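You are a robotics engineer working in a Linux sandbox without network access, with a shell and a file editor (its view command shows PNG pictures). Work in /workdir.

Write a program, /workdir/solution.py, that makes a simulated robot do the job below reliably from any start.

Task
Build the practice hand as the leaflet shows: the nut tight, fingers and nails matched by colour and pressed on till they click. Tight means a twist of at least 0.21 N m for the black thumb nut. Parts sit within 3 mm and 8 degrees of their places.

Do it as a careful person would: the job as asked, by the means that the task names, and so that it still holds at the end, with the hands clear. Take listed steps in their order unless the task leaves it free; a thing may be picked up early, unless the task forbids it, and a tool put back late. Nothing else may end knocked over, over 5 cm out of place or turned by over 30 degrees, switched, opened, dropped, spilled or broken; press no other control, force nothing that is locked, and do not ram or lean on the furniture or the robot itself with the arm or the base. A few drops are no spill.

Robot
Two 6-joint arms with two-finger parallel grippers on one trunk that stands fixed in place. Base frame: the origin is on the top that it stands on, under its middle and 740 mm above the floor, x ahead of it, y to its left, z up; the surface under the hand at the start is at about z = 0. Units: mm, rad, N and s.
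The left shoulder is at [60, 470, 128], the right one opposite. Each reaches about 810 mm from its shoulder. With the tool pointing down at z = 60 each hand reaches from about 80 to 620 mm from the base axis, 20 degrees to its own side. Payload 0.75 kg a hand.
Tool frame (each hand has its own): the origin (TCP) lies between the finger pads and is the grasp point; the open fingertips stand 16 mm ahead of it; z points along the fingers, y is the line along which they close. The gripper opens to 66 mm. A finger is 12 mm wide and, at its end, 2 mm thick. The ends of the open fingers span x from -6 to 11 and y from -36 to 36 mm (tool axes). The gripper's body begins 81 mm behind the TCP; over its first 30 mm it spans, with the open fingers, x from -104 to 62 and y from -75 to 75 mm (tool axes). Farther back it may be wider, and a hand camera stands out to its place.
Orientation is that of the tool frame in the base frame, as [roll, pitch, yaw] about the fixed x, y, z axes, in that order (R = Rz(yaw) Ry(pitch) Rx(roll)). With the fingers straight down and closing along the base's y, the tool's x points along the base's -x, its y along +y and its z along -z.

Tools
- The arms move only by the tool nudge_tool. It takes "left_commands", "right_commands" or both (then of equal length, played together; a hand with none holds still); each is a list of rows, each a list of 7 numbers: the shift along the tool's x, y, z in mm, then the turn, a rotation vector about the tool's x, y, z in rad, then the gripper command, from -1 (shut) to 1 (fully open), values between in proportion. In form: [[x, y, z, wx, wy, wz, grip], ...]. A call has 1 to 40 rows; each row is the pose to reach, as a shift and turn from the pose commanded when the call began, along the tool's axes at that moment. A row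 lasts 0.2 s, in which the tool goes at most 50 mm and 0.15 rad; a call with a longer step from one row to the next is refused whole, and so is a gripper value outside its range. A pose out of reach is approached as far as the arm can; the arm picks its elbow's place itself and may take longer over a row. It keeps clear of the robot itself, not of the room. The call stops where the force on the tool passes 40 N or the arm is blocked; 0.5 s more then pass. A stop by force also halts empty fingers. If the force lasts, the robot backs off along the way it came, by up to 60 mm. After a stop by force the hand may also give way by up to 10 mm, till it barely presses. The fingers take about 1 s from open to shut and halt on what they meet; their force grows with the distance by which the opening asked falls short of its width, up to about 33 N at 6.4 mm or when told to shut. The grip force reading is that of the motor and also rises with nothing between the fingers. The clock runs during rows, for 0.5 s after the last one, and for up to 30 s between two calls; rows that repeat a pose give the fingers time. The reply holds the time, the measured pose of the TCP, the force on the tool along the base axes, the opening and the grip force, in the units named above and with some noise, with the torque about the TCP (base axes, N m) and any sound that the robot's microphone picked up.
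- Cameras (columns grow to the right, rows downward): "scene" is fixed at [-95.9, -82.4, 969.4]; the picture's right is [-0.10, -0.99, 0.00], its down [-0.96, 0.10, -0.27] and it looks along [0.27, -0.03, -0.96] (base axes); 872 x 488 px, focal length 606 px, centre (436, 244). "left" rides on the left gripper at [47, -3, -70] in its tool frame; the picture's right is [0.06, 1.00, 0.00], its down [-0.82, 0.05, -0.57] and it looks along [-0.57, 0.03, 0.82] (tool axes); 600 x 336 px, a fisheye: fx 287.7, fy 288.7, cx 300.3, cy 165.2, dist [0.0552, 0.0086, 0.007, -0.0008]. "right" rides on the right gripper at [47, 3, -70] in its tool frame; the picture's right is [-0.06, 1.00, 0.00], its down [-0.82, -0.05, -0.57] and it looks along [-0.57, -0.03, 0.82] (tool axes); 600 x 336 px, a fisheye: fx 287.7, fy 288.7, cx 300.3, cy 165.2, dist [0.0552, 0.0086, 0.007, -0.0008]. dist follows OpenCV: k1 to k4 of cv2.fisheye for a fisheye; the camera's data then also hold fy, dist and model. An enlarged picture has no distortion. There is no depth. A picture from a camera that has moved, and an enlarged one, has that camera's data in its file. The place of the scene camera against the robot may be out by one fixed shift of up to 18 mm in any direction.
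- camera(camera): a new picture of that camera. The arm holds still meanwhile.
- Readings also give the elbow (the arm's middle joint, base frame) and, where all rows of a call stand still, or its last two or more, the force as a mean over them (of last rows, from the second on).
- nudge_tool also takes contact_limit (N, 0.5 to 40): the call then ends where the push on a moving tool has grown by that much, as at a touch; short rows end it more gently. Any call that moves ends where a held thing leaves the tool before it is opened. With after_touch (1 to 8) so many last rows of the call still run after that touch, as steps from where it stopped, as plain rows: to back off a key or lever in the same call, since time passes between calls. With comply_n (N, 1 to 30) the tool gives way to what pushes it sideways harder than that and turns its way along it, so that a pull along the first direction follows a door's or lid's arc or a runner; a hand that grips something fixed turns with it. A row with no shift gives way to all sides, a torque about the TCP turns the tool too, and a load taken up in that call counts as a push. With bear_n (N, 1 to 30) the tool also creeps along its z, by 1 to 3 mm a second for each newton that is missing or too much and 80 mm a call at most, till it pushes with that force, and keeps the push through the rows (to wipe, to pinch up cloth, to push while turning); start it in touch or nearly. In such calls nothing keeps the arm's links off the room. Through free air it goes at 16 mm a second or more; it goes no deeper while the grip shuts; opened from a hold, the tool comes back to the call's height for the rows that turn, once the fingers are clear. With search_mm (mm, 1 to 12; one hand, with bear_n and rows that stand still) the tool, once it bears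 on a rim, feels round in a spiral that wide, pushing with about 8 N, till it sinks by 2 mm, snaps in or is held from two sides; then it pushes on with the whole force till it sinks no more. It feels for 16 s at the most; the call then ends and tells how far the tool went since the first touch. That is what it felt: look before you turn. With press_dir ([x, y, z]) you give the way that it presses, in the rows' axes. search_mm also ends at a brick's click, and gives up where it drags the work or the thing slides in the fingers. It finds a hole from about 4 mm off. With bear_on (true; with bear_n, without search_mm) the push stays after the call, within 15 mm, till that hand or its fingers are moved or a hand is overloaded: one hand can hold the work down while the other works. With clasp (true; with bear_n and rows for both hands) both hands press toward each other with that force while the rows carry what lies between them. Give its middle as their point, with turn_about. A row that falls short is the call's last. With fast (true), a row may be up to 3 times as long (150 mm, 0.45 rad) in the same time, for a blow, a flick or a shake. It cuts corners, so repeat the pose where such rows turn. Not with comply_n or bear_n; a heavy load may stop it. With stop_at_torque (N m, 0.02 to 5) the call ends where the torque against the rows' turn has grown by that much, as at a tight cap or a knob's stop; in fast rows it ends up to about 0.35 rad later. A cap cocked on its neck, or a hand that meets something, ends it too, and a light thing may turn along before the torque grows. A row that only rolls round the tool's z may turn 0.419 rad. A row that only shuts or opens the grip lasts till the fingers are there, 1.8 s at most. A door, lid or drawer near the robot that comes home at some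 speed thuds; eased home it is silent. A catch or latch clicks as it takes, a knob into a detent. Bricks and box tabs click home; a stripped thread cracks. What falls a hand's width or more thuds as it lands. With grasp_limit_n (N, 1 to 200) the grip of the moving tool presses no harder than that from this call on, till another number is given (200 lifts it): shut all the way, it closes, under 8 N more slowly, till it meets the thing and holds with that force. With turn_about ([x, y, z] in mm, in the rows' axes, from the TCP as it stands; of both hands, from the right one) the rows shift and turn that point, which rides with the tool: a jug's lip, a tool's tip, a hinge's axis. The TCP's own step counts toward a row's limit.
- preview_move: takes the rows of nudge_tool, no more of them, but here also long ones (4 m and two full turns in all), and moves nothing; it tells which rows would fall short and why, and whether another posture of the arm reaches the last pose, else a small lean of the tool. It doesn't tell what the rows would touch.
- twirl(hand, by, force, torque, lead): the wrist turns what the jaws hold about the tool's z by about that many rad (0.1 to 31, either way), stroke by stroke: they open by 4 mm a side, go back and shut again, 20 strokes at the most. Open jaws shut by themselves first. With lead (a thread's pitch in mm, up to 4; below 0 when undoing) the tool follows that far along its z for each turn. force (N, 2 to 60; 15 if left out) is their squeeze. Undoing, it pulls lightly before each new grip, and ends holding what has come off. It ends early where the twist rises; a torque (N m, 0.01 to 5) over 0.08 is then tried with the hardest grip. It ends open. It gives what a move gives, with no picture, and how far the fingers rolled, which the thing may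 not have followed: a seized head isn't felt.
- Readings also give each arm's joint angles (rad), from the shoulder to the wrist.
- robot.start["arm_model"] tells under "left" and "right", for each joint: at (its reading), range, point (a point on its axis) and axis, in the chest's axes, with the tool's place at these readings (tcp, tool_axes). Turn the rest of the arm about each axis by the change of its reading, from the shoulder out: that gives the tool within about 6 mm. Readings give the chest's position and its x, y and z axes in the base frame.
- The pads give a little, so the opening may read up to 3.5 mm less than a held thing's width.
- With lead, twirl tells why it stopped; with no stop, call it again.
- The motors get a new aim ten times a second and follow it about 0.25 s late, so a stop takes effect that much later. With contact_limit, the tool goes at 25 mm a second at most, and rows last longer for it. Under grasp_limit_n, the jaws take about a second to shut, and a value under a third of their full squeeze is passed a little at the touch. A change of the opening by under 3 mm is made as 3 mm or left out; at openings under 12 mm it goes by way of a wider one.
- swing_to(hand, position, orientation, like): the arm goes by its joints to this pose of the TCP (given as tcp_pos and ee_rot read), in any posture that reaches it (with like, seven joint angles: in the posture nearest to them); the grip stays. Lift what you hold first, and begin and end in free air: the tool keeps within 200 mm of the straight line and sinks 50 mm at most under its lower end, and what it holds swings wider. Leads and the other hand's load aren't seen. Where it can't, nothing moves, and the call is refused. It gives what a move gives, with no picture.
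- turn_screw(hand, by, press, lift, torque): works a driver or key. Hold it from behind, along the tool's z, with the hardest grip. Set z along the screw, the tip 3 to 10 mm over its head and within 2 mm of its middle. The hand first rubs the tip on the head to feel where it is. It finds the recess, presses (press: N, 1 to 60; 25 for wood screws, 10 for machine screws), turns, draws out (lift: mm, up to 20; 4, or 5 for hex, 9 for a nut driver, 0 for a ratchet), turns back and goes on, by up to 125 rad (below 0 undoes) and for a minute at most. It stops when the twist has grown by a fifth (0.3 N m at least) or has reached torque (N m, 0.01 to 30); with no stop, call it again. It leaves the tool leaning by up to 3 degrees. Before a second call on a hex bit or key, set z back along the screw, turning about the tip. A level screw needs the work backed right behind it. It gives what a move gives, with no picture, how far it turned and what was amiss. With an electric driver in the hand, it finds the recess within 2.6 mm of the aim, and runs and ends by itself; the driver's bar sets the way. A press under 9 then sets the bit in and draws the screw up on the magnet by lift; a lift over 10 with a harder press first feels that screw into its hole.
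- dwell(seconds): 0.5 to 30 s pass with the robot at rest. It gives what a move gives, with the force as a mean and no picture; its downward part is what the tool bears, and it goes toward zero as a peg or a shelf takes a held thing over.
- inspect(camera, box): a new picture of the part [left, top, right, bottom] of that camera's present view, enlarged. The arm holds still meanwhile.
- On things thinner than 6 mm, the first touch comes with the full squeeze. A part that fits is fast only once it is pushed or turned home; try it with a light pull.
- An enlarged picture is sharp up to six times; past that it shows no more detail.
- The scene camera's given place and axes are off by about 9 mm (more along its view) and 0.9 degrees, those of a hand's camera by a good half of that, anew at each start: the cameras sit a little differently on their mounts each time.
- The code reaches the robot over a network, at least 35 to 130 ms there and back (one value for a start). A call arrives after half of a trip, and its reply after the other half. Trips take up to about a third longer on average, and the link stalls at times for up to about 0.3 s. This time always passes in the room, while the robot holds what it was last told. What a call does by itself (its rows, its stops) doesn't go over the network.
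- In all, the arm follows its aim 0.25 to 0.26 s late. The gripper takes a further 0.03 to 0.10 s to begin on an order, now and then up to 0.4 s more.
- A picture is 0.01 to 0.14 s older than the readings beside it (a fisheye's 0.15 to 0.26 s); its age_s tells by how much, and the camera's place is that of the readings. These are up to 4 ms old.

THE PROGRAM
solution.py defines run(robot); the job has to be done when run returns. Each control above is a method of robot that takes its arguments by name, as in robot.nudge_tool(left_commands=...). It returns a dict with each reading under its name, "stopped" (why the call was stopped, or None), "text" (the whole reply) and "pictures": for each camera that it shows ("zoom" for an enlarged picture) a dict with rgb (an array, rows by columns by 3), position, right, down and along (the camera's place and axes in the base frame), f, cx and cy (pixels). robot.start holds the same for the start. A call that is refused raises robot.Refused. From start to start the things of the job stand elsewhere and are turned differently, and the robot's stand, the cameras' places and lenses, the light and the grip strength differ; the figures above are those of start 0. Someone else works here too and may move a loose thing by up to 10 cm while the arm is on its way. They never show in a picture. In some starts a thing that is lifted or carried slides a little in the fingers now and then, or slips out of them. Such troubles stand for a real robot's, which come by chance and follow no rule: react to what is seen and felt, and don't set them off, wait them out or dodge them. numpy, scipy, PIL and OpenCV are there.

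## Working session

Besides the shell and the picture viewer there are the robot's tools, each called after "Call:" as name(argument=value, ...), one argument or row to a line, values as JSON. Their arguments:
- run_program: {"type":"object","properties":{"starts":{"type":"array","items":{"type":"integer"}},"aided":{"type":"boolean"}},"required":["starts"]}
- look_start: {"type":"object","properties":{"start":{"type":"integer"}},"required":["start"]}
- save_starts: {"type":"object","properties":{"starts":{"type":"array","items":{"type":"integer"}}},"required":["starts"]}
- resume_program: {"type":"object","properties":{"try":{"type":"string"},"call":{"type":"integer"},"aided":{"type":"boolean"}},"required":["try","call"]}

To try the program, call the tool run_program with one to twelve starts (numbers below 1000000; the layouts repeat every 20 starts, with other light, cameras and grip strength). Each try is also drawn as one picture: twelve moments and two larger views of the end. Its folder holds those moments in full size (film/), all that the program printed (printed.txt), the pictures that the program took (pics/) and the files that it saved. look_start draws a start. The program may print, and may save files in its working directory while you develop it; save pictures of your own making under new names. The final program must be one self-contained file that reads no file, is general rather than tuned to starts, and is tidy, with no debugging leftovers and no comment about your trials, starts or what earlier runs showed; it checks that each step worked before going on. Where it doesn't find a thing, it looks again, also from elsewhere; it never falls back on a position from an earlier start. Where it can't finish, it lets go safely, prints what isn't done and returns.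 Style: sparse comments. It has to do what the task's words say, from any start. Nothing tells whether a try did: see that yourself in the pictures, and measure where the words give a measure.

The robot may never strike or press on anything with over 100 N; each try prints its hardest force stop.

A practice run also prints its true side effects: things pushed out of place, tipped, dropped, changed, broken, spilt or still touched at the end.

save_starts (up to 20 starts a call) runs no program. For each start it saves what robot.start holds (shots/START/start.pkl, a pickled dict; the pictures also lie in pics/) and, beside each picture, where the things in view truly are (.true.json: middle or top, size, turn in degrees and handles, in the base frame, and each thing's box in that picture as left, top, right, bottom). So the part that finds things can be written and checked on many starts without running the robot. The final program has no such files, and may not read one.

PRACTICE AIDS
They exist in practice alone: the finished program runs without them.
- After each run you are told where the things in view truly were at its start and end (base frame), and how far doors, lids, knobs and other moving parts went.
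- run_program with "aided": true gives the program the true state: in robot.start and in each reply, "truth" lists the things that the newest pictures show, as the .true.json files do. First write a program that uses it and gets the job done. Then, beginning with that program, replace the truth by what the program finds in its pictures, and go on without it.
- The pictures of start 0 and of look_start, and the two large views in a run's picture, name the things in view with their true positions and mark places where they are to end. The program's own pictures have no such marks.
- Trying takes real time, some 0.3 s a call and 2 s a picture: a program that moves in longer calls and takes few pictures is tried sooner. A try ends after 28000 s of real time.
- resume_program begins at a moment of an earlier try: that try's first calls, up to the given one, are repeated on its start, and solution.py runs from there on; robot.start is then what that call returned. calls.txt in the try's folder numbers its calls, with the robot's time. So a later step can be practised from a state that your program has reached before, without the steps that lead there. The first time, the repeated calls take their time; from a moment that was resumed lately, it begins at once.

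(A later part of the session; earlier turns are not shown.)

Call:
run_program(
  starts=[61,67,60,52,53,54,55,57,58,62,63,68],
)

```text
start 61: the program ran to its end; ended at 1904 s after 1056 calls; force stops 0; side effects: none; picture: runs/062_start61/film.png
truly, at the start (base frame, mm): black trainer plate middle [245.0, -46.0, 44.0], turned -91.0 degrees; pink wrist block middle [135.0, 216.0, 18.0], turned -104.0 degrees; practice palm middle [294.0, 172.0, 19.0], turned -91.0 degrees; wrist washer middle [250.0, 89.0, 17.0], turned -91.0 degrees; black thumb nut middle [180.0, 90.0, 16.0], turned -91.0 degrees; practice thumb middle [296.0, -205.0, 16.0], turned 57.0 degrees; index finger middle [140.0, -209.0, 16.0], turned 23.0 degrees; middle finger middle [348.0, -219.0, 16.0], turned 7.0 degrees; ring finger middle [191.0, -212.0, 16.0], turned -9.0 degrees; little finger middle [244.0, -205.0, 16.0], turned -25.0 degrees; blue false nail middle [191.0, -308.0, 22.0], turned 57.0 degrees; green false nail middle [345.0, -310.0, 22.0], turned 23.0 degrees; yellow false nail middle [241.0, -307.0, 22.0], turned 7.0 degrees; orange false nail middle [294.0, -308.0, 22.0], turned -9.0 degrees; pink false nail middle [139.0, -306.0, 22.0], turned -25.0 degrees; teal face towel middle [375.0, 419.0, 22.0], its own corners [[468.0, 491.0, 5.0], [379.0, 390.0, 3.0], [439.0, 387.0, 14.0], [277.0, 532.0, 3.0]], 24% lying open
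truly, at the end (base frame, mm): black trainer plate middle [245.0, -47.0, 44.0], turned -91.0 degrees; pink wrist block middle [310.0, -48.0, 28.0], turned 89.0 degrees; practice palm middle [278.0, -40.0, 49.0], turned -91.0 degrees; wrist washer middle [330.0, -49.0, 61.0], turned -68.0 degrees; black thumb nut middle [330.0, -49.0, 69.0], turned -130.0 degrees; practice thumb middle [274.0, 17.0, 50.0], turned -91.0 degrees; index finger middle [199.0, 0.0, 50.0], turned -91.0 degrees; middle finger middle [185.0, -29.0, 50.0], turned -91.0 degrees; ring finger middle [187.0, -61.0, 50.0], turned -92.0 degrees; little finger middle [203.0, -89.0, 50.0], turned -91.0 degrees; blue false nail middle [259.0, 40.0, 54.0], turned -92.0 degrees; green false nail middle [168.0, 17.0, 54.0], turned -92.0 degrees; yellow false nail middle [148.0, -22.0, 54.0], turned -92.0 degrees; orange false nail middle [153.0, -65.0, 55.0], turned -92.0 degrees; pink false nail middle [179.0, -101.0, 54.0], turned -91.0 degrees; teal face towel middle [375.0, 419.0, 22.0], its own corners [[468.0, 491.0, 5.0], [379.0, 390.0, 3.0], [439.0, 387.0, 14.0], [277.0, 532.0, 3.0]], 24% lying open
The practice hand is built.

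start 67: the program ran to its end; ended at 1967 s after 1078 calls; force stops 0; side effects: none; picture: runs/062_start67/film.png
truly, at the start (base frame, mm): black trainer plate middle [232.0, -40.0, 44.0], turned -90.0 degrees; pink wrist block middle [117.0, 233.0, 18.0], turned -83.0 degrees; practice palm middle [274.0, 190.0, 19.0], turned 100.0 degrees; wrist washer middle [235.0, 95.0, 17.0], turned -90.0 degrees; black thumb nut middle [150.0, 91.0, 16.0], turned -149.0 degrees; practice thumb middle [287.0, -197.0, 16.0], turned 58.0 degrees; index finger middle [113.0, -222.0, 16.0], turned -177.0 degrees; middle finger middle [340.0, -210.0, 16.0], turned 8.0 degrees; ring finger middle [183.0, -207.0, 16.0], turned -8.0 degrees; little finger middle [235.0, -198.0, 16.0], turned -24.0 degrees; blue false nail middle [184.0, -302.0, 22.0], turned 58.0 degrees; green false nail middle [338.0, -302.0, 22.0], turned 24.0 degrees; yellow false nail middle [235.0, -301.0, 22.0], turned 8.0 degrees; orange false nail middle [287.0, -301.0, 22.0], turned -8.0 degrees; pink false nail middle [132.0, -302.0, 22.0], turned -24.0 degrees; hand parts board middle [235.0, -40.0, 11.0], turned -90.0 degrees
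truly, at the end (base frame, mm): black trainer plate middle [232.0, -41.0, 44.0], turned -90.0 degrees; pink wrist block middle [299.0, -41.0, 28.0], turned 90.0 degrees; practice palm middle [266.0, -33.0, 49.0], turned -90.0 degrees; wrist washer middle [317.0, -41.0, 61.0], turned -89.0 degrees; black thumb nut middle [317.0, -41.0, 69.0], turned -152.0 degrees; practice thumb middle [261.0, 24.0, 50.0], turned -90.0 degrees; index finger middle [186.0, 6.0, 50.0], turned -90.0 degrees; middle finger middle [172.0, -24.0, 50.0], turned -91.0 degrees; ring finger middle [175.0, -56.0, 50.0], turned -90.0 degrees; little finger middle [192.0, -84.0, 50.0], turned -90.0 degrees; blue false nail middle [245.0, 46.0, 54.0], turned -91.0 degrees; green false nail middle [155.0, 21.0, 54.0], turned -92.0 degrees; yellow false nail middle [136.0, -18.0, 56.0], turned -91.0 degrees; orange false nail middle [141.0, -61.0, 55.0], turned -91.0 degrees; pink false nail middle [168.0, -96.0, 55.0], turned -90.0 degrees; teal face towel middle [375.0, 419.0, 22.0], its own corners [[468.0, 491.0, 5.0], [379.0, 390.0, 3.0], [439.0, 387.0, 14.0], [277.0, 532.0, 3.0]], 24% lying open
Once more: the pink block slipped out.
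Once more: the palm slipped out.
The practice hand is built.

start 60: the program ran to its end; ended at 1835 s after 992 calls; force stops 0; side effects: none; picture: runs/062_start60/film.png
truly, at the start (base frame, mm): black trainer plate middle [233.0, -40.0, 44.0], turned -90.0 degrees; pink wrist block middle [42.0, 184.0, 10.0], turned -4.0 degrees; practice palm middle [301.0, 205.0, 19.0], turned -76.0 degrees; wrist washer middle [235.0, 95.0, 17.0], turned -90.0 degrees; black thumb nut middle [165.0, 95.0, 16.0], turned -90.0 degrees; practice thumb middle [287.0, -197.0, 16.0], turned 58.0 degrees; index finger middle [131.0, -205.0, 16.0], turned 24.0 degrees; middle finger middle [340.0, -210.0, 16.0], turned 8.0 degrees; ring finger middle [183.0, -207.0, 16.0], turned -8.0 degrees; little finger middle [235.0, -198.0, 16.0], turned -24.0 degrees; blue false nail middle [184.0, -302.0, 22.0], turned 58.0 degrees; green false nail middle [338.0, -302.0, 22.0], turned 24.0 degrees; yellow false nail middle [235.0, -301.0, 22.0], turned 8.0 degrees; orange false nail middle [288.0, -301.0, 22.0], turned -8.0 degrees; pink false nail middle [132.0, -302.0, 22.0], turned -24.0 degrees; teal face towel middle [375.0, 419.0, 22.0], its own corners [[468.0, 492.0, 5.0], [379.0, 391.0, 3.0], [439.0, 387.0, 14.0], [277.0, 532.0, 3.0]], 24% lying open
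truly, at the end (base frame, mm): black trainer plate middle [232.0, -41.0, 44.0], turned -90.0 degrees; pink wrist block middle [298.0, -42.0, 28.0], turned 90.0 degrees; practice palm middle [265.0, -33.0, 49.0], turned -90.0 degrees; wrist washer middle [316.0, -41.0, 61.0], turned -89.0 degrees; black thumb nut middle [317.0, -41.0, 69.0], turned -145.0 degrees; practice thumb middle [259.0, 24.0, 50.0], turned -90.0 degrees; index finger middle [185.0, 5.0, 50.0], turned -90.0 degrees; middle finger middle [171.0, -25.0, 50.0], turned -90.0 degrees; ring finger middle [174.0, -57.0, 50.0], turned -90.0 degrees; little finger middle [191.0, -84.0, 50.0], turned -90.0 degrees; blue false nail middle [244.0, 46.0, 55.0], turned -90.0 degrees; green false nail middle [154.0, 20.0, 55.0], turned -90.0 degrees; yellow false nail middle [134.0, -18.0, 54.0], turned -91.0 degrees; orange false nail middle [140.0, -62.0, 54.0], turned -90.0 degrees; pink false nail middle [167.0, -97.0, 55.0], turned -90.0 degrees; teal face towel middle [375.0, 419.0, 22.0], its own corners [[468.0, 492.0, 5.0], [379.0, 391.0, 3.0], [439.0, 387.0, 14.0], [277.0, 532.0, 3.0]], 24% lying open
The practice hand is built.

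start 52: the program ran to its end; ended at 1823 s after 979 calls; force stops 0; side effects: none; picture: runs/062_start52/film.png
truly, at the start (base frame, mm): black trainer plate middle [245.0, -57.0, 44.0], turned -89.0 degrees; pink wrist block middle [153.0, 234.0, 18.0], turned -48.0 degrees; practice palm middle [288.0, 164.0, 19.0], turned -89.0 degrees; wrist washer middle [246.0, 78.0, 17.0], turned -89.0 degrees; black thumb nut middle [176.0, 78.0, 16.0], turned -89.0 degrees; practice thumb middle [301.0, -213.0, 16.0], turned 59.0 degrees; index finger middle [146.0, -223.0, 16.0], turned 25.0 degrees; middle finger middle [354.0, -225.0, 16.0], turned 9.0 degrees; ring finger middle [197.0, -224.0, 16.0], turned -7.0 degrees; little finger middle [249.0, -215.0, 16.0], turned -23.0 degrees; blue false nail middle [200.0, -319.0, 22.0], turned 59.0 degrees; green false nail middle [354.0, -317.0, 22.0], turned 25.0 degrees; yellow false nail middle [250.0, -317.0, 22.0], turned 9.0 degrees; orange false nail middle [303.0, -316.0, 22.0], turned -7.0 degrees; pink false nail middle [148.0, -319.0, 22.0], turned -23.0 degrees; teal face towel middle [375.0, 419.0, 22.0], its own corners [[468.0, 492.0, 5.0], [379.0, 391.0, 3.0], [439.0, 387.0, 14.0], [277.0, 532.0, 3.0]], 24% lying open
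truly, at the end (base frame, mm): black trainer plate middle [245.0, -57.0, 44.0], turned -89.0 degrees; pink wrist block middle [310.0, -56.0, 28.0], turned 90.0 degrees; practice palm middle [278.0, -49.0, 49.0], turned -89.0 degrees; wrist washer middle [329.0, -56.0, 61.0], turned -68.0 degrees; black thumb nut middle [329.0, -56.0, 69.0], turned -87.0 degrees; practice thumb middle [272.0, 8.0, 50.0], turned -89.0 degrees; index finger middle [197.0, -11.0, 50.0], turned -89.0 degrees; middle finger middle [184.0, -42.0, 50.0], turned -89.0 degrees; ring finger middle [187.0, -73.0, 50.0], turned -90.0 degrees; little finger middle [205.0, -101.0, 50.0], turned -89.0 degrees; blue false nail middle [256.0, 30.0, 54.0], turned -90.0 degrees; green false nail middle [166.0, 4.0, 54.0], turned -89.0 degrees; yellow false nail middle [147.0, -36.0, 54.0], turned -89.0 degrees; orange false nail middle [154.0, -79.0, 55.0], turned -90.0 degrees; pink false nail middle [181.0, -114.0, 55.0], turned -89.0 degrees; teal face towel middle [375.0, 419.0, 22.0], its own corners [[468.0, 492.0, 5.0], [379.0, 391.0, 3.0], [439.0, 387.0, 14.0], [277.0, 532.0, 3.0]], 24% lying open
The practice hand is built.

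start 53: the program ran to its end; ended at 311 s after 176 calls; force stops 0; side effects: none; picture: runs/062_start53/film.png
truly, at the start (base frame, mm): black trainer plate middle [240.0, -55.0, 44.0], turned -91.0 degrees; pink wrist block middle [54.0, 176.0, 10.0], turned -52.0 degrees; practice palm middle [287.0, 165.0, 19.0], turned -91.0 degrees; wrist washer middle [244.0, 80.0, 17.0], turned -91.0 degrees; black thumb nut middle [117.0, 86.0, 16.0], turned -116.0 degrees; practice thumb middle [293.0, -212.0, 16.0], turned 57.0 degrees; index finger middle [137.0, -219.0, 16.0], turned 23.0 degrees; middle finger middle [346.0, -226.0, 16.0], turned 7.0 degrees; ring finger middle [189.0, -221.0, 16.0], turned -9.0 degrees; little finger middle [241.0, -213.0, 16.0], turned -25.0 degrees; blue false nail middle [189.0, -317.0, 22.0], turned 57.0 degrees; green false nail middle [343.0, -317.0, 22.0], turned 23.0 degrees; yellow false nail middle [240.0, -315.0, 22.0], turned 7.0 degrees; orange false nail middle [293.0, -316.0, 22.0], turned -9.0 degrees; pink false nail middle [137.0, -316.0, 22.0], turned -25.0 degrees; teal face towel middle [375.0, 419.0, 22.0], its own corners [[468.0, 491.0, 5.0], [379.0, 390.0, 3.0], [439.0, 387.0, 14.0], [277.0, 532.0, 3.0]], 24% lying open
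truly, at the end (base frame, mm): black trainer plate middle [240.0, -55.0, 44.0], turned -91.0 degrees; pink wrist block middle [54.0, 176.0, 10.0], turned -52.0 degrees; practice palm middle [287.0, 165.0, 19.0], turned -91.0 degrees; wrist washer middle [244.0, 80.0, 17.0], turned -91.0 degrees; black thumb nut middle [117.0, 86.0, 16.0], turned -116.0 degrees; practice thumb middle [293.0, -212.0, 16.0], turned 57.0 degrees; index finger middle [137.0, -219.0, 16.0], turned 23.0 degrees; middle finger middle [346.0, -226.0, 16.0], turned 7.0 degrees; ring finger middle [189.0, -221.0, 16.0], turned -9.0 degrees; little finger middle [241.0, -213.0, 16.0], turned -25.0 degrees; blue false nail middle [189.0, -317.0, 22.0], turned 57.0 degrees; green false nail middle [343.0, -317.0, 22.0], turned 23.0 degrees; yellow false nail middle [240.0, -315.0, 22.0], turned 7.0 degrees; orange false nail middle [293.0, -316.0, 22.0], turned -9.0 degrees; pink false nail middle [137.0, -316.0, 22.0], turned -25.0 degrees; teal face towel middle [375.0, 419.0, 22.0], its own corners [[468.0, 491.0, 5.0], [379.0, 390.0, 3.0], [439.0, 387.0, 14.0], [277.0, 532.0, 3.0]], 24% lying open
Left out: the pink block could not be picked up.
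Not done: pink block, palm, washer, thumb nut, blue finger, green finger, yellow finger, orange finger, pink finger, blue nail, green nail, yellow nail, orange nail, pink nail.

start 54: the program ran to its end; ended at 1711 s after 976 calls; force stops 0; side effects: none; picture: runs/062_start54/film.png
truly, at the start (base frame, mm): black trainer plate middle [241.0, -55.0, 44.0], turned -89.0 degrees; pink wrist block middle [118.0, 167.0, 18.0], turned -168.0 degrees; practice palm middle [323.0, 165.0, 19.0], turned -92.0 degrees; wrist washer middle [240.0, 80.0, 17.0], turned -89.0 degrees; black thumb nut middle [170.0, 78.0, 16.0], turned -89.0 degrees; practice thumb middle [299.0, -211.0, 16.0], turned 59.0 degrees; index finger middle [117.0, -205.0, 16.0], turned 102.0 degrees; middle finger middle [352.0, -222.0, 16.0], turned 9.0 degrees; ring finger middle [195.0, -223.0, 16.0], turned -7.0 degrees; little finger middle [247.0, -213.0, 16.0], turned -23.0 degrees; blue false nail middle [199.0, -318.0, 22.0], turned 59.0 degrees; green false nail middle [353.0, -314.0, 22.0], turned 25.0 degrees; yellow false nail middle [249.0, -316.0, 22.0], turned 9.0 degrees; orange false nail middle [302.0, -314.0, 22.0], turned -7.0 degrees; pink false nail middle [147.0, -319.0, 22.0], turned -23.0 degrees; teal face towel middle [375.0, 419.0, 22.0], its own corners [[468.0, 492.0, 5.0], [379.0, 391.0, 3.0], [439.0, 387.0, 14.0], [277.0, 532.0, 3.0]], 24% lying open
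truly, at the end (base frame, mm): black trainer plate middle [240.0, -56.0, 44.0], turned -89.0 degrees; pink wrist block middle [307.0, -55.0, 28.0], turned 91.0 degrees; practice palm middle [274.0, -47.0, 49.0], turned -89.0 degrees; wrist washer middle [325.0, -54.0, 61.0], turned -89.0 degrees; black thumb nut middle [325.0, -54.0, 69.0], turned -113.0 degrees; practice thumb middle [267.0, 9.0, 50.0], turned -89.0 degrees; index finger middle [193.0, -11.0, 50.0], turned -88.0 degrees; middle finger middle [180.0, -41.0, 50.0], turned -88.0 degrees; ring finger middle [184.0, -72.0, 50.0], turned -90.0 degrees; little finger middle [201.0, -100.0, 50.0], turned -88.0 degrees; blue false nail middle [251.0, 31.0, 54.0], turned -89.0 degrees; green false nail middle [161.0, 3.0, 54.0], turned -89.0 degrees; yellow false nail middle [143.0, -37.0, 54.0], turned -88.0 degrees; orange false nail middle [150.0, -78.0, 54.0], turned -91.0 degrees; pink false nail middle [177.0, -113.0, 54.0], turned -88.0 degrees; teal face towel middle [375.0, 419.0, 22.0], its own corners [[468.0, 492.0, 5.0], [379.0, 391.0, 3.0], [439.0, 387.0, 14.0], [277.0, 532.0, 3.0]], 24% lying open
Once more: the pink block has shifted in the jaws.
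Once more: the palm has shifted in the jaws.
The practice hand is built.

start 55: the program ran to its end; ended at 1874 s after 1015 calls; force stops 0; side effects: none; picture: runs/062_start55/film.png
truly, at the start (base frame, mm): black trainer plate middle [243.0, -35.0, 44.0], turned -90.0 degrees; pink wrist block middle [189.0, 222.0, 18.0], turned -167.0 degrees; practice palm middle [312.0, 200.0, 19.0], turned 97.0 degrees; wrist washer middle [245.0, 100.0, 17.0], turned -90.0 degrees; black thumb nut middle [175.0, 99.0, 16.0], turned -90.0 degrees; practice thumb middle [298.0, -192.0, 16.0], turned 58.0 degrees; index finger middle [143.0, -201.0, 16.0], turned 24.0 degrees; middle finger middle [351.0, -205.0, 16.0], turned 8.0 degrees; ring finger middle [194.0, -203.0, 16.0], turned -8.0 degrees; little finger middle [246.0, -194.0, 16.0], turned -24.0 degrees; blue false nail middle [196.0, -298.0, 22.0], turned 58.0 degrees; green false nail middle [350.0, -297.0, 22.0], turned 24.0 degrees; yellow false nail middle [246.0, -296.0, 22.0], turned 8.0 degrees; orange false nail middle [299.0, -296.0, 22.0], turned -8.0 degrees; pink false nail middle [144.0, -298.0, 22.0], turned -24.0 degrees; teal face towel middle [375.0, 419.0, 22.0], its own corners [[468.0, 491.0, 5.0], [379.0, 390.0, 3.0], [439.0, 387.0, 14.0], [277.0, 532.0, 3.0]], 24% lying open
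truly, at the end (base frame, mm): black trainer plate middle [243.0, -38.0, 44.0], turned -90.0 degrees; pink wrist block middle [309.0, -38.0, 28.0], turned -91.0 degrees; practice palm middle [275.0, -30.0, 49.0], turned -91.0 degrees; wrist washer middle [327.0, -39.0, 61.0], turned -98.0 degrees; black thumb nut middle [327.0, -38.0, 69.0], turned 21.0 degrees; practice thumb middle [270.0, 27.0, 50.0], turned -90.0 degrees; index finger middle [195.0, 10.0, 50.0], turned -91.0 degrees; middle finger middle [182.0, -20.0, 50.0], turned -91.0 degrees; ring finger middle [184.0, -52.0, 50.0], turned -91.0 degrees; little finger middle [201.0, -80.0, 50.0], turned -89.0 degrees; blue false nail middle [255.0, 50.0, 55.0], turned -90.0 degrees; green false nail middle [164.0, 25.0, 54.0], turned -91.0 degrees; yellow false nail middle [144.0, -14.0, 54.0], turned -91.0 degrees; orange false nail middle [150.0, -57.0, 54.0], turned -91.0 degrees; pink false nail middle [177.0, -93.0, 55.0], turned -89.0 degrees; teal face towel middle [375.0, 419.0, 22.0], its own corners [[468.0, 491.0, 5.0], [379.0, 390.0, 3.0], [439.0, 387.0, 14.0], [277.0, 532.0, 3.0]], 24% lying open
The practice hand is built.

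start 57: the program ran to its end; ended at 1903 s after 1067 calls; force stops 0; side effects: none; picture: runs/062_start57/film.png
truly, at the start (base frame, mm): black trainer plate middle [239.0, -41.0, 44.0], turned -89.0 degrees; pink wrist block middle [86.0, 243.0, 16.0], turned 134.0 degrees; practice palm middle [307.0, 209.0, 19.0], turned -92.0 degrees; wrist washer middle [239.0, 94.0, 17.0], turned -89.0 degrees; black thumb nut middle [169.0, 93.0, 16.0], turned -89.0 degrees; practice thumb middle [295.0, -198.0, 16.0], turned 59.0 degrees; index finger middle [140.0, -208.0, 16.0], turned 25.0 degrees; middle finger middle [348.0, -210.0, 16.0], turned 9.0 degrees; ring finger middle [191.0, -209.0, 16.0], turned -7.0 degrees; little finger middle [243.0, -200.0, 16.0], turned -23.0 degrees; blue false nail middle [194.0, -304.0, 22.0], turned 59.0 degrees; green false nail middle [348.0, -302.0, 22.0], turned 25.0 degrees; yellow false nail middle [244.0, -302.0, 22.0], turned 9.0 degrees; orange false nail middle [297.0, -301.0, 22.0], turned -7.0 degrees; pink false nail middle [142.0, -304.0, 22.0], turned -23.0 degrees; teal face towel middle [375.0, 419.0, 22.0], its own corners [[468.0, 491.0, 5.0], [379.0, 390.0, 3.0], [439.0, 387.0, 14.0], [277.0, 532.0, 3.0]], 24% lying open
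truly, at the end (base frame, mm): black trainer plate middle [238.0, -43.0, 44.0], turned -90.0 degrees; pink wrist block middle [305.0, -43.0, 28.0], turned -89.0 degrees; practice palm middle [271.0, -34.0, 49.0], turned -90.0 degrees; wrist washer middle [323.0, -42.0, 61.0], turned -91.0 degrees; black thumb nut middle [323.0, -42.0, 69.0], turned -84.0 degrees; practice thumb middle [265.0, 23.0, 50.0], turned -89.0 degrees; index finger middle [191.0, 4.0, 50.0], turned -90.0 degrees; middle finger middle [178.0, -26.0, 50.0], turned -90.0 degrees; ring finger middle [181.0, -59.0, 50.0], turned -89.0 degrees; little finger middle [198.0, -86.0, 50.0], turned -90.0 degrees; blue false nail middle [249.0, 45.0, 54.0], turned -89.0 degrees; green false nail middle [160.0, 19.0, 54.0], turned -91.0 degrees; yellow false nail middle [140.0, -20.0, 54.0], turned -90.0 degrees; orange false nail middle [147.0, -65.0, 54.0], turned -89.0 degrees; pink false nail middle [173.0, -99.0, 54.0], turned -89.0 degrees; teal face towel middle [375.0, 419.0, 22.0], its own corners [[468.0, 491.0, 5.0], [379.0, 390.0, 3.0], [439.0, 387.0, 14.0], [277.0, 532.0, 3.0]], 24% lying open
Once more: the blue finger has shifted in the jaws.
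Once more: the green finger slipped out.
The practice hand is built.

start 58: the program ran to its end; ended at 1958 s after 1097 calls; force stops 0; side effects: none; picture: runs/062_start58/film.png
truly, at the start (base frame, mm): black trainer plate middle [242.0, -55.0, 44.0], turned -90.0 degrees; pink wrist block middle [30.0, 184.0, 10.0], turned -33.0 degrees; practice palm middle [289.0, 165.0, 19.0], turned -90.0 degrees; wrist washer middle [246.0, 80.0, 17.0], turned -90.0 degrees; black thumb nut middle [98.0, 82.0, 11.0], turned 90.0 degrees; practice thumb middle [295.0, -212.0, 16.0], turned 58.0 degrees; index finger middle [101.0, -223.0, 16.0], turned 104.0 degrees; middle finger middle [348.0, -225.0, 16.0], turned 8.0 degrees; ring finger middle [191.0, -221.0, 16.0], turned -8.0 degrees; little finger middle [243.0, -213.0, 16.0], turned -24.0 degrees; blue false nail middle [192.0, -316.0, 22.0], turned 58.0 degrees; green false nail middle [346.0, -317.0, 22.0], turned 24.0 degrees; yellow false nail middle [242.0, -315.0, 22.0], turned 8.0 degrees; orange false nail middle [295.0, -316.0, 22.0], turned -8.0 degrees; pink false nail middle [140.0, -315.0, 22.0], turned -24.0 degrees; teal face towel middle [375.0, 419.0, 22.0], its own corners [[468.0, 491.0, 5.0], [379.0, 390.0, 3.0], [439.0, 387.0, 14.0], [277.0, 532.0, 3.0]], 24% lying open
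truly, at the end (base frame, mm): black trainer plate middle [243.0, -55.0, 44.0], turned -91.0 degrees; pink wrist block middle [309.0, -56.0, 28.0], turned 89.0 degrees; practice palm middle [276.0, -47.0, 49.0], turned -91.0 degrees; wrist washer middle [327.0, -56.0, 61.0], turned -92.0 degrees; black thumb nut middle [327.0, -55.0, 69.0], turned -114.0 degrees; practice thumb middle [271.0, 10.0, 50.0], turned -91.0 degrees; index finger middle [196.0, -7.0, 50.0], turned -90.0 degrees; middle finger middle [182.0, -37.0, 50.0], turned -91.0 degrees; ring finger middle [185.0, -69.0, 50.0], turned -91.0 degrees; little finger middle [201.0, -97.0, 50.0], turned -91.0 degrees; blue false nail middle [256.0, 33.0, 56.0], turned -91.0 degrees; green false nail middle [165.0, 8.0, 55.0], turned -90.0 degrees; yellow false nail middle [146.0, -31.0, 54.0], turned -91.0 degrees; orange false nail middle [151.0, -74.0, 54.0], turned -90.0 degrees; pink false nail middle [177.0, -109.0, 55.0], turned -90.0 degrees; teal face towel middle [375.0, 419.0, 22.0], its own corners [[468.0, 491.0, 5.0], [379.0, 390.0, 3.0], [439.0, 387.0, 14.0], [277.0, 532.0, 3.0]], 24% lying open
Once more: the thumb nut has shifted in the jaws.
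The practice hand is built.

start 62: the program ran to its end; ended at 1824 s after 1025 calls; force stops 0; side effects: none; picture: runs/062_start62/film.png
truly, at the start (base frame, mm): black trainer plate middle [235.0, -41.0, 44.0], turned -87.0 degrees; pink wrist block middle [114.0, 193.0, 18.0], turned 176.0 degrees; practice palm middle [269.0, 180.0, 19.0], turned -87.0 degrees; wrist washer middle [231.0, 94.0, 17.0], turned -87.0 degrees; black thumb nut middle [186.0, 88.0, 16.0], turned -79.0 degrees; practice thumb middle [297.0, -196.0, 16.0], turned 61.0 degrees; index finger middle [115.0, -199.0, 16.0], turned 129.0 degrees; middle finger middle [372.0, -216.0, 16.0], turned 6.0 degrees; ring finger middle [194.0, -211.0, 16.0], turned -5.0 degrees; little finger middle [245.0, -200.0, 16.0], turned -21.0 degrees; blue false nail middle [200.0, -306.0, 22.0], turned 61.0 degrees; green false nail middle [354.0, -297.0, 22.0], turned 27.0 degrees; yellow false nail middle [250.0, -302.0, 22.0], turned 11.0 degrees; orange false nail middle [303.0, -299.0, 22.0], turned -5.0 degrees; pink false nail middle [148.0, -308.0, 22.0], turned -21.0 degrees; teal face towel middle [375.0, 419.0, 22.0], its own corners [[468.0, 491.0, 5.0], [379.0, 390.0, 3.0], [439.0, 387.0, 14.0], [277.0, 532.0, 3.0]], 24% lying open
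truly, at the end (base frame, mm): black trainer plate middle [235.0, -42.0, 44.0], turned -87.0 degrees; pink wrist block middle [300.0, -39.0, 28.0], turned 93.0 degrees; practice palm middle [267.0, -32.0, 49.0], turned -87.0 degrees; wrist washer middle [319.0, -39.0, 61.0], turned -86.0 degrees; black thumb nut middle [319.0, -38.0, 69.0], turned -80.0 degrees; practice thumb middle [259.0, 24.0, 50.0], turned -87.0 degrees; index finger middle [185.0, 2.0, 50.0], turned -87.0 degrees; middle finger middle [173.0, -29.0, 50.0], turned -87.0 degrees; ring finger middle [178.0, -60.0, 50.0], turned -87.0 degrees; little finger middle [196.0, -87.0, 50.0], turned -87.0 degrees; blue false nail middle [242.0, 45.0, 56.0], turned -88.0 degrees; green false nail middle [154.0, 16.0, 54.0], turned -88.0 degrees; yellow false nail middle [136.0, -24.0, 54.0], turned -88.0 degrees; orange false nail middle [144.0, -67.0, 55.0], turned -87.0 degrees; pink false nail middle [172.0, -100.0, 54.0], turned -88.0 degrees; teal face towel middle [375.0, 419.0, 22.0], its own corners [[468.0, 491.0, 5.0], [379.0, 390.0, 3.0], [439.0, 387.0, 14.0], [277.0, 532.0, 3.0]], 24% lying open
The practice hand is built.

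start 63: the program ran to its end; ended at 1768 s after 970 calls; force stops 0; side effects: none; picture: runs/062_start63/film.png
truly, at the start (base frame, mm): black trainer plate middle [233.0, -40.0, 44.0], turned -90.0 degrees; pink wrist block middle [84.0, 178.0, 17.0], turned 126.0 degrees; practice palm middle [277.0, 180.0, 19.0], turned -90.0 degrees; wrist washer middle [235.0, 95.0, 17.0], turned -90.0 degrees; black thumb nut middle [165.0, 95.0, 16.0], turned -90.0 degrees; practice thumb middle [287.0, -197.0, 16.0], turned 58.0 degrees; index finger middle [131.0, -205.0, 16.0], turned 24.0 degrees; middle finger middle [340.0, -210.0, 16.0], turned 8.0 degrees; ring finger middle [183.0, -207.0, 16.0], turned -8.0 degrees; little finger middle [235.0, -198.0, 16.0], turned -24.0 degrees; blue false nail middle [184.0, -302.0, 22.0], turned 58.0 degrees; green false nail middle [338.0, -302.0, 22.0], turned 24.0 degrees; yellow false nail middle [235.0, -301.0, 22.0], turned 8.0 degrees; orange false nail middle [288.0, -301.0, 22.0], turned -8.0 degrees; pink false nail middle [132.0, -302.0, 22.0], turned -24.0 degrees; teal face towel middle [375.0, 419.0, 22.0], its own corners [[468.0, 492.0, 5.0], [379.0, 391.0, 3.0], [439.0, 387.0, 14.0], [277.0, 532.0, 3.0]], 24% lying open
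truly, at the end (base frame, mm): black trainer plate middle [232.0, -41.0, 44.0], turned -90.0 degrees; pink wrist block middle [299.0, -41.0, 28.0], turned -90.0 degrees; practice palm middle [265.0, -33.0, 49.0], turned -90.0 degrees; wrist washer middle [317.0, -41.0, 61.0], turned -86.0 degrees; black thumb nut middle [317.0, -41.0, 69.0], turned -101.0 degrees; practice thumb middle [260.0, 24.0, 50.0], turned -90.0 degrees; index finger middle [185.0, 7.0, 50.0], turned -90.0 degrees; middle finger middle [172.0, -23.0, 50.0], turned -91.0 degrees; ring finger middle [174.0, -55.0, 50.0], turned -90.0 degrees; little finger middle [191.0, -83.0, 50.0], turned -90.0 degrees; blue false nail middle [244.0, 47.0, 55.0], turned -90.0 degrees; green false nail middle [154.0, 22.0, 54.0], turned -91.0 degrees; yellow false nail middle [135.0, -17.0, 54.0], turned -91.0 degrees; orange false nail middle [140.0, -61.0, 54.0], turned -90.0 degrees; pink false nail middle [167.0, -95.0, 55.0], turned -90.0 degrees; teal face towel middle [375.0, 419.0, 22.0], its own corners [[468.0, 492.0, 5.0], [379.0, 391.0, 3.0], [439.0, 387.0, 14.0], [277.0, 532.0, 3.0]], 24% lying open
The practice hand is built.

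start 68: the program ran to its end; ended at 1243 s after 647 calls; force stops 2, the hardest at 40 N; side effects: none; picture: runs/062_start68/film.png
truly, at the start (base frame, mm): black trainer plate middle [240.0, -56.0, 44.0], turned -91.0 degrees; pink wrist block middle [35.0, 208.0, 10.0], turned 123.0 degrees; practice palm middle [296.0, 199.0, 19.0], turned 63.0 degrees; wrist washer middle [244.0, 79.0, 17.0], turned -91.0 degrees; black thumb nut middle [136.0, 82.0, 16.0], turned 139.0 degrees; practice thumb middle [292.0, -214.0, 16.0], turned 57.0 degrees; index finger middle [136.0, -220.0, 16.0], turned 23.0 degrees; middle finger middle [344.0, -228.0, 16.0], turned 7.0 degrees; ring finger middle [187.0, -222.0, 16.0], turned -9.0 degrees; little finger middle [239.0, -214.0, 16.0], turned -25.0 degrees; blue false nail middle [187.0, -317.0, 22.0], turned 57.0 degrees; green false nail middle [341.0, -319.0, 22.0], turned 23.0 degrees; yellow false nail middle [238.0, -317.0, 22.0], turned 7.0 degrees; orange false nail middle [291.0, -317.0, 22.0], turned -9.0 degrees; pink false nail middle [135.0, -316.0, 22.0], turned -25.0 degrees; teal face towel middle [375.0, 419.0, 22.0], its own corners [[468.0, 491.0, 5.0], [379.0, 390.0, 3.0], [439.0, 387.0, 14.0], [277.0, 532.0, 3.0]], 24% lying open
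truly, at the end (base frame, mm): black trainer plate middle [236.0, -56.0, 44.0], turned -91.0 degrees; pink wrist block middle [303.0, -57.0, 28.0], turned 90.0 degrees; practice palm middle [269.0, -48.0, 49.0], turned -92.0 degrees; wrist washer middle [361.0, -35.0, 9.0], turned 141.0 degrees; black thumb nut middle [134.0, 82.0, 16.0], turned 139.0 degrees; practice thumb middle [290.0, -214.0, 16.0], turned 57.0 degrees; index finger middle [134.0, -219.0, 16.0], turned 23.0 degrees; middle finger middle [342.0, -227.0, 16.0], turned 7.0 degrees; ring finger middle [185.0, -222.0, 16.0], turned -9.0 degrees; little finger middle [238.0, -214.0, 16.0], turned -25.0 degrees; blue false nail middle [185.0, -317.0, 22.0], turned 57.0 degrees; green false nail middle [339.0, -319.0, 22.0], turned 23.0 degrees; yellow false nail middle [236.0, -316.0, 22.0], turned 7.0 degrees; orange false nail middle [289.0, -317.0, 22.0], turned -9.0 degrees; pink false nail middle [133.0, -316.0, 22.0], turned -25.0 degrees; teal face towel middle [375.0, 419.0, 22.0], its own corners [[468.0, 491.0, 5.0], [379.0, 390.0, 3.0], [439.0, 387.0, 14.0], [277.0, 532.0, 3.0]], 24% lying open
Once more: the washer slipped out.
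Once more: the washer slipped out.
Once more: the washer slipped out.
Once more: the washer slipped out.
Left out: the washer could not be picked up.
Not done: washer, thumb nut, blue finger, green finger, yellow finger, orange finger, pink finger, blue nail, green nail, yellow nail, orange nail, pink nail.
```

```bash
cd /workdir/runs; cut -c1-170 062_start53/notes.txt | grep -v "sink" | head -90
```

```text
plate [341.41 -58.7    0.     0.     0.     0.49]
  calibrated left 0.0 [ 0.   -0.32 -0.08  0.17  0.84 -1.27] [ 44.31  -4.95 -61.58]
  calibrated left 0.8 [ 0.   -0.75  0.67 -0.06  0.3  -2.5 ] [ 44.21  -4.83 -61.67]
  calibrated left 1.3 [ 0.   -0.66  0.59 -0.05  0.42 -2.42] [ 44.33  -4.8  -61.6 ]
  calibrated left 1.6 [ 0.   -0.61  0.6  -0.09  0.37 -2.42] [ 44.34  -4.84 -61.6 ]
  calibrated right 0.1 [-0.   -1.74 -4.98 -0.32 12.31  0.52] [ 44.79   5.67 -66.13]
  calibrated right 23.1 [ -0.    11.15 -18.42  -0.15   9.4   -3.8 ] [ 41.48   3.58 -68.39]
  calibrated right 52.0 [-0.    5.1  -8.39  3.55  3.9  -1.57] [ 44.73   5.72 -66.15]
  calibrated right 53.1 [-0.   -0.04 -0.52  3.65  0.77  0.31] [ 44.61   5.56 -66.25]
plate [341.37 -58.64   0.     0.     0.     0.5 ]
  calibrated left 0.0 [ 0.   -0.27 -0.11  0.13  0.86 -1.24] [ 44.34  -4.95 -61.62]
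  calibrated left 0.9 [ 0.   -0.7   0.62 -0.07  0.33 -2.51] [ 44.23  -4.8  -61.71]
  calibrated left 1.2 [ 0.   -0.61  0.53 -0.08  0.42 -2.36] [ 44.33  -4.81 -61.65]
  calibrated left 1.5 [ 0.   -0.55  0.54 -0.1   0.39 -2.38] [ 44.36  -4.83 -61.64]
  calibrated right 0.0 [-0.   -0.36 -0.1   3.4   0.83 -1.49] [ 44.85   5.64 -66.12]
  calibrated right 0.5 [ 0.   -0.74  0.49  3.95  0.46  0.26] [ 44.87   5.75 -66.11]
  calibrated right 0.9 [ 0.   -0.64  0.39  3.87  0.43  0.32] [ 44.89   5.67 -66.11]
  calibrated right 1.3 [-0.   -0.69  0.44  3.81  0.4   0.28] [ 44.8    5.65 -66.17]
  ov- search pink block floor 8 (array([ 66.42, 167.99,  15.39]), 39.4, 0.6, -1, 0.99, False)
  ov- search palm floor 8 (array([299.16, 160.55,  21.07]), 0.6, 0.1, 0, 1.0, False)
  ov- search washer floor 16 (array([260.07,  74.43,  13.94]), 0.9, 0.1, 0, 1.0, False)
  ov- search thumb nut floor 8 (array([131.42,  79.3 ,  16.79]), 4.5, 0.1, 0, 0.9, False)
  ov- search blue finger floor 8 (array([ 313.79, -218.79,   14.9 ]), -89.7, 0.0, 0, 1.0, 'blue')
  ov- search green finger floor 8 (array([ 157.46, -227.93,   15.43]), -89.6, 0.1, 0, 1.0, 'green')
  ov- search yellow finger floor 8 (array([ 366.49, -231.48,   13.6 ]), -89.7, 0.2, 0, 0.99, 'yellow')
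  ov- search orange finger floor 8 (array([ 210.16, -230.13,   13.02]), -89.6, 0.2, 0, 1.0, 'orange')
  ov- search pink finger floor 8 (array([ 262.8 , -221.96,   11.47]), -89.6, 0.2, 0, 1.0, 'pink')
  ov- search blue nail floor 22 (array([ 211.27, -323.31,   20.  ]), -86.7, 7.1, -4, 0.98, False)
  ov- search green nail floor 22 (array([ 365.44, -318.02,   26.09]), -85.1, 9.6, -6, 0.99, False)
  ov- search yellow nail floor 22 (array([ 261.6 , -318.94,   25.96]), -85.8, 8.1, -5, 0.95, False)
  ov- search orange nail floor 22 (array([ 312.98, -317.72,   27.29]), -86.0, 7.1, -4, 1.0, False)
  ov- search pink nail floor 22 (array([ 159.76, -325.71,   16.22]), -89.3, 0.3, 0, 1.0, False)
== pink_block call 62 cpu 15 wall 140 [ 0.08 -0.33  0.49  0.25 -0.05  0.17] [-0.27  0.09 -0.35  0.2   0.2  -0.  ]
  grip left 0.87 [-9.3   0.   21.32] 25 0
  grip right -2.3 [ 9.3  -0.   21.32] 25 180
  grip left 0.87 [-9.3   0.   21.32] 25 0
  ov1 search pink block floor 5 (array([ 67.74, 169.57,  10.26]), 39.5, 0.1, 0, 0.61, False)
  grip left 0.87 [-9.3   0.   21.32] 25 0
  ov2 pink block 0.75 d [-0.17 -0.24 -0.02  0.02 -0.07  0.04] edge 119/119 hole 13/56
pick False pink block 60.0 roll 0.0 tool tilt 24.769605310101998
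  grip left 0.87 [-9.3   0.   21.32] 25 0
  grip right -2.3 [ 9.3  -0.   21.32] 25 180
  grip left 0.87 [-9.3   0.   21.32] 25 0
  ov3 search pink block floor 0 (array([ 67.77, 169.24,  10.51]), 39.5, 0.1, 0, 0.57, False)
  ov4 search pink block floor 8 (array([ 67.77, 169.24,  10.51]), 39.5, 0.1, 0, 0.58, False)
  ov5 search pink block floor 18 (array([ 67.77, 169.24,  10.51]), 39.5, 0.1, 0, 0.58, False)
  ov6 search pink block floor 0 (array([ 67.41, 169.57,  10.64]), 39.5, 0.3, 0, 0.76, False)
  grip left 0.87 [-9.3   0.   21.32] 25 0
  ov7 pink block 0.79 d [-0.14 -0.45 -0.41 -0.04 -0.36 -0.02] edge 119/119 hole 19/56
pick False pink block 60.0 roll 0.0 tool tilt 24.85614144882932
  grip left 0.87 [-9.3   0.   21.32] 25 0
  grip right -2.3 [ 9.3  -0.   21.32] 25 180
  grip left 0.87 [-9.3   0.   21.32] 25 0
  ov8 search pink block floor 1 (array([ 67.82, 169.26,  10.62]), 39.5, 0.1, 0, 0.55, False)
  ov9 search pink block floor 8 (array([ 67.82, 169.26,  10.61]), 39.5, 0.1, 0, 0.55, False)
  ov10 search pink block floor 18 (array([ 67.82, 169.26,  10.62]), 39.5, 0.1, 0, 0.55, False)
  ov11 search pink block floor 1 (array([ 67.64, 169.64,  10.82]), 39.5, 0.3, 0, 0.83, False)
  grip left 0.87 [-9.3   0.   21.32] 25 0
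  ov12 pink block 0.76 d [-0.26 -0.33 -0.56  0.08 -0.27  0.01] edge 119/119 hole 14/56
pick False pink block 60.0 roll 0.0 tool tilt 24.745590777903377
  grip left 0.87 [-9.3   0.   21.32] 25 0
  grip right -2.3 [ 9.3  -0.   21.32] 25 180
  ov- search pink block floor 8 (array([ 66.44, 167.98,  15.28]), 39.5, 0.5, -1, 0.98, False)
  grip left 0.87 [-9.3   0.   21.32] 25 0
  grip right -2.3 [ 9.3  -0.   21.32] 25 180
  grip left 0.87 [-9.3   0.   21.32] 25 0
  ov13 search pink block floor 5 (array([ 67.72, 169.4 ,  10.42]), 39.5, 0.1, 0, 0.6, False)
  ov14 search pink block floor 0 (array([ 67.72, 169.4 ,  10.42]), 39.5, 0.1, 0, 0.61, False)
  grip left 0.87 [-9.3   0.   21.32] 25 0
  ov15 pink block 0.74 d [-0.2  -0.21 -0.16  0.11 -0.17  0.06] edge 119/119 hole 10/56
pick False pink block 60.0 roll 0.0 tool tilt 25.03462139490614
  grip left 0.87 [-9.3   0.   21.32] 25 0
  grip right -2.3 [ 9.3  -0.   21.32] 25 180
  grip left 0.87 [-9.3   0.   21.32] 25 0
  ov16 search pink block floor 0 (array([ 67.91, 169.37,  10.69]), 39.5, 0.1, 0, 0.57, False)
  ov17 search pink block floor 8 (array([ 67.91, 169.37,  10.69]), 39.5, 0.1, 0, 0.57, False)
  ov18 search pink block floor 18 (array([ 67.91, 169.37,  10.68]), 39.5, 0.1, 0, 0.57, False)
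  ov19 search pink block floor 0 (array([ 67.59, 169.63,  10.63]), 39.5, 0.3, 0, 0.83, False)
  grip left 0.87 [-9.3   0.   21.32] 25 0
  ov20 pink block 0.76 d [-0.1  -0.41 -0.3   0.05 -0.28  0.02] edge 119/119 hole 14/56
pick False pink block 60.0 roll 0.0 tool tilt 24.79966978062698
  grip left 0.87 [-9.3   0.   21.32] 25 0
  grip right -2.3 [ 9.3  -0.   21.32] 25 180
  grip left 0.87 [-9.3   0.   21.32] 25 0
  ov21 search pink block floor 1 (array([ 67.68, 169.19,  10.66]), 39.5, 0.1, 0, 0.57, False)
  ov22 search pink block floor 8 (array([ 67.68, 169.19,  10.66]), 39.5, 0.1, 0, 0.55, False)
  ov23 search pink block floor 18 (array([ 67.68, 169.19,  10.65]), 39.5, 0.1, 0, 0.57, False)
  ov24 search pink block floor 1 (array([ 67.46, 169.49,  10.57]), 39.5, 0.3, 0, 0.77, False)
  grip left 0.87 [-9.3   0.   21.32] 25 0
  ov25 pink block 0.75 d [ 0.08 -0.36 -0.29  0.04 -0.32  0.02] edge 119/119 hole 13/56
```

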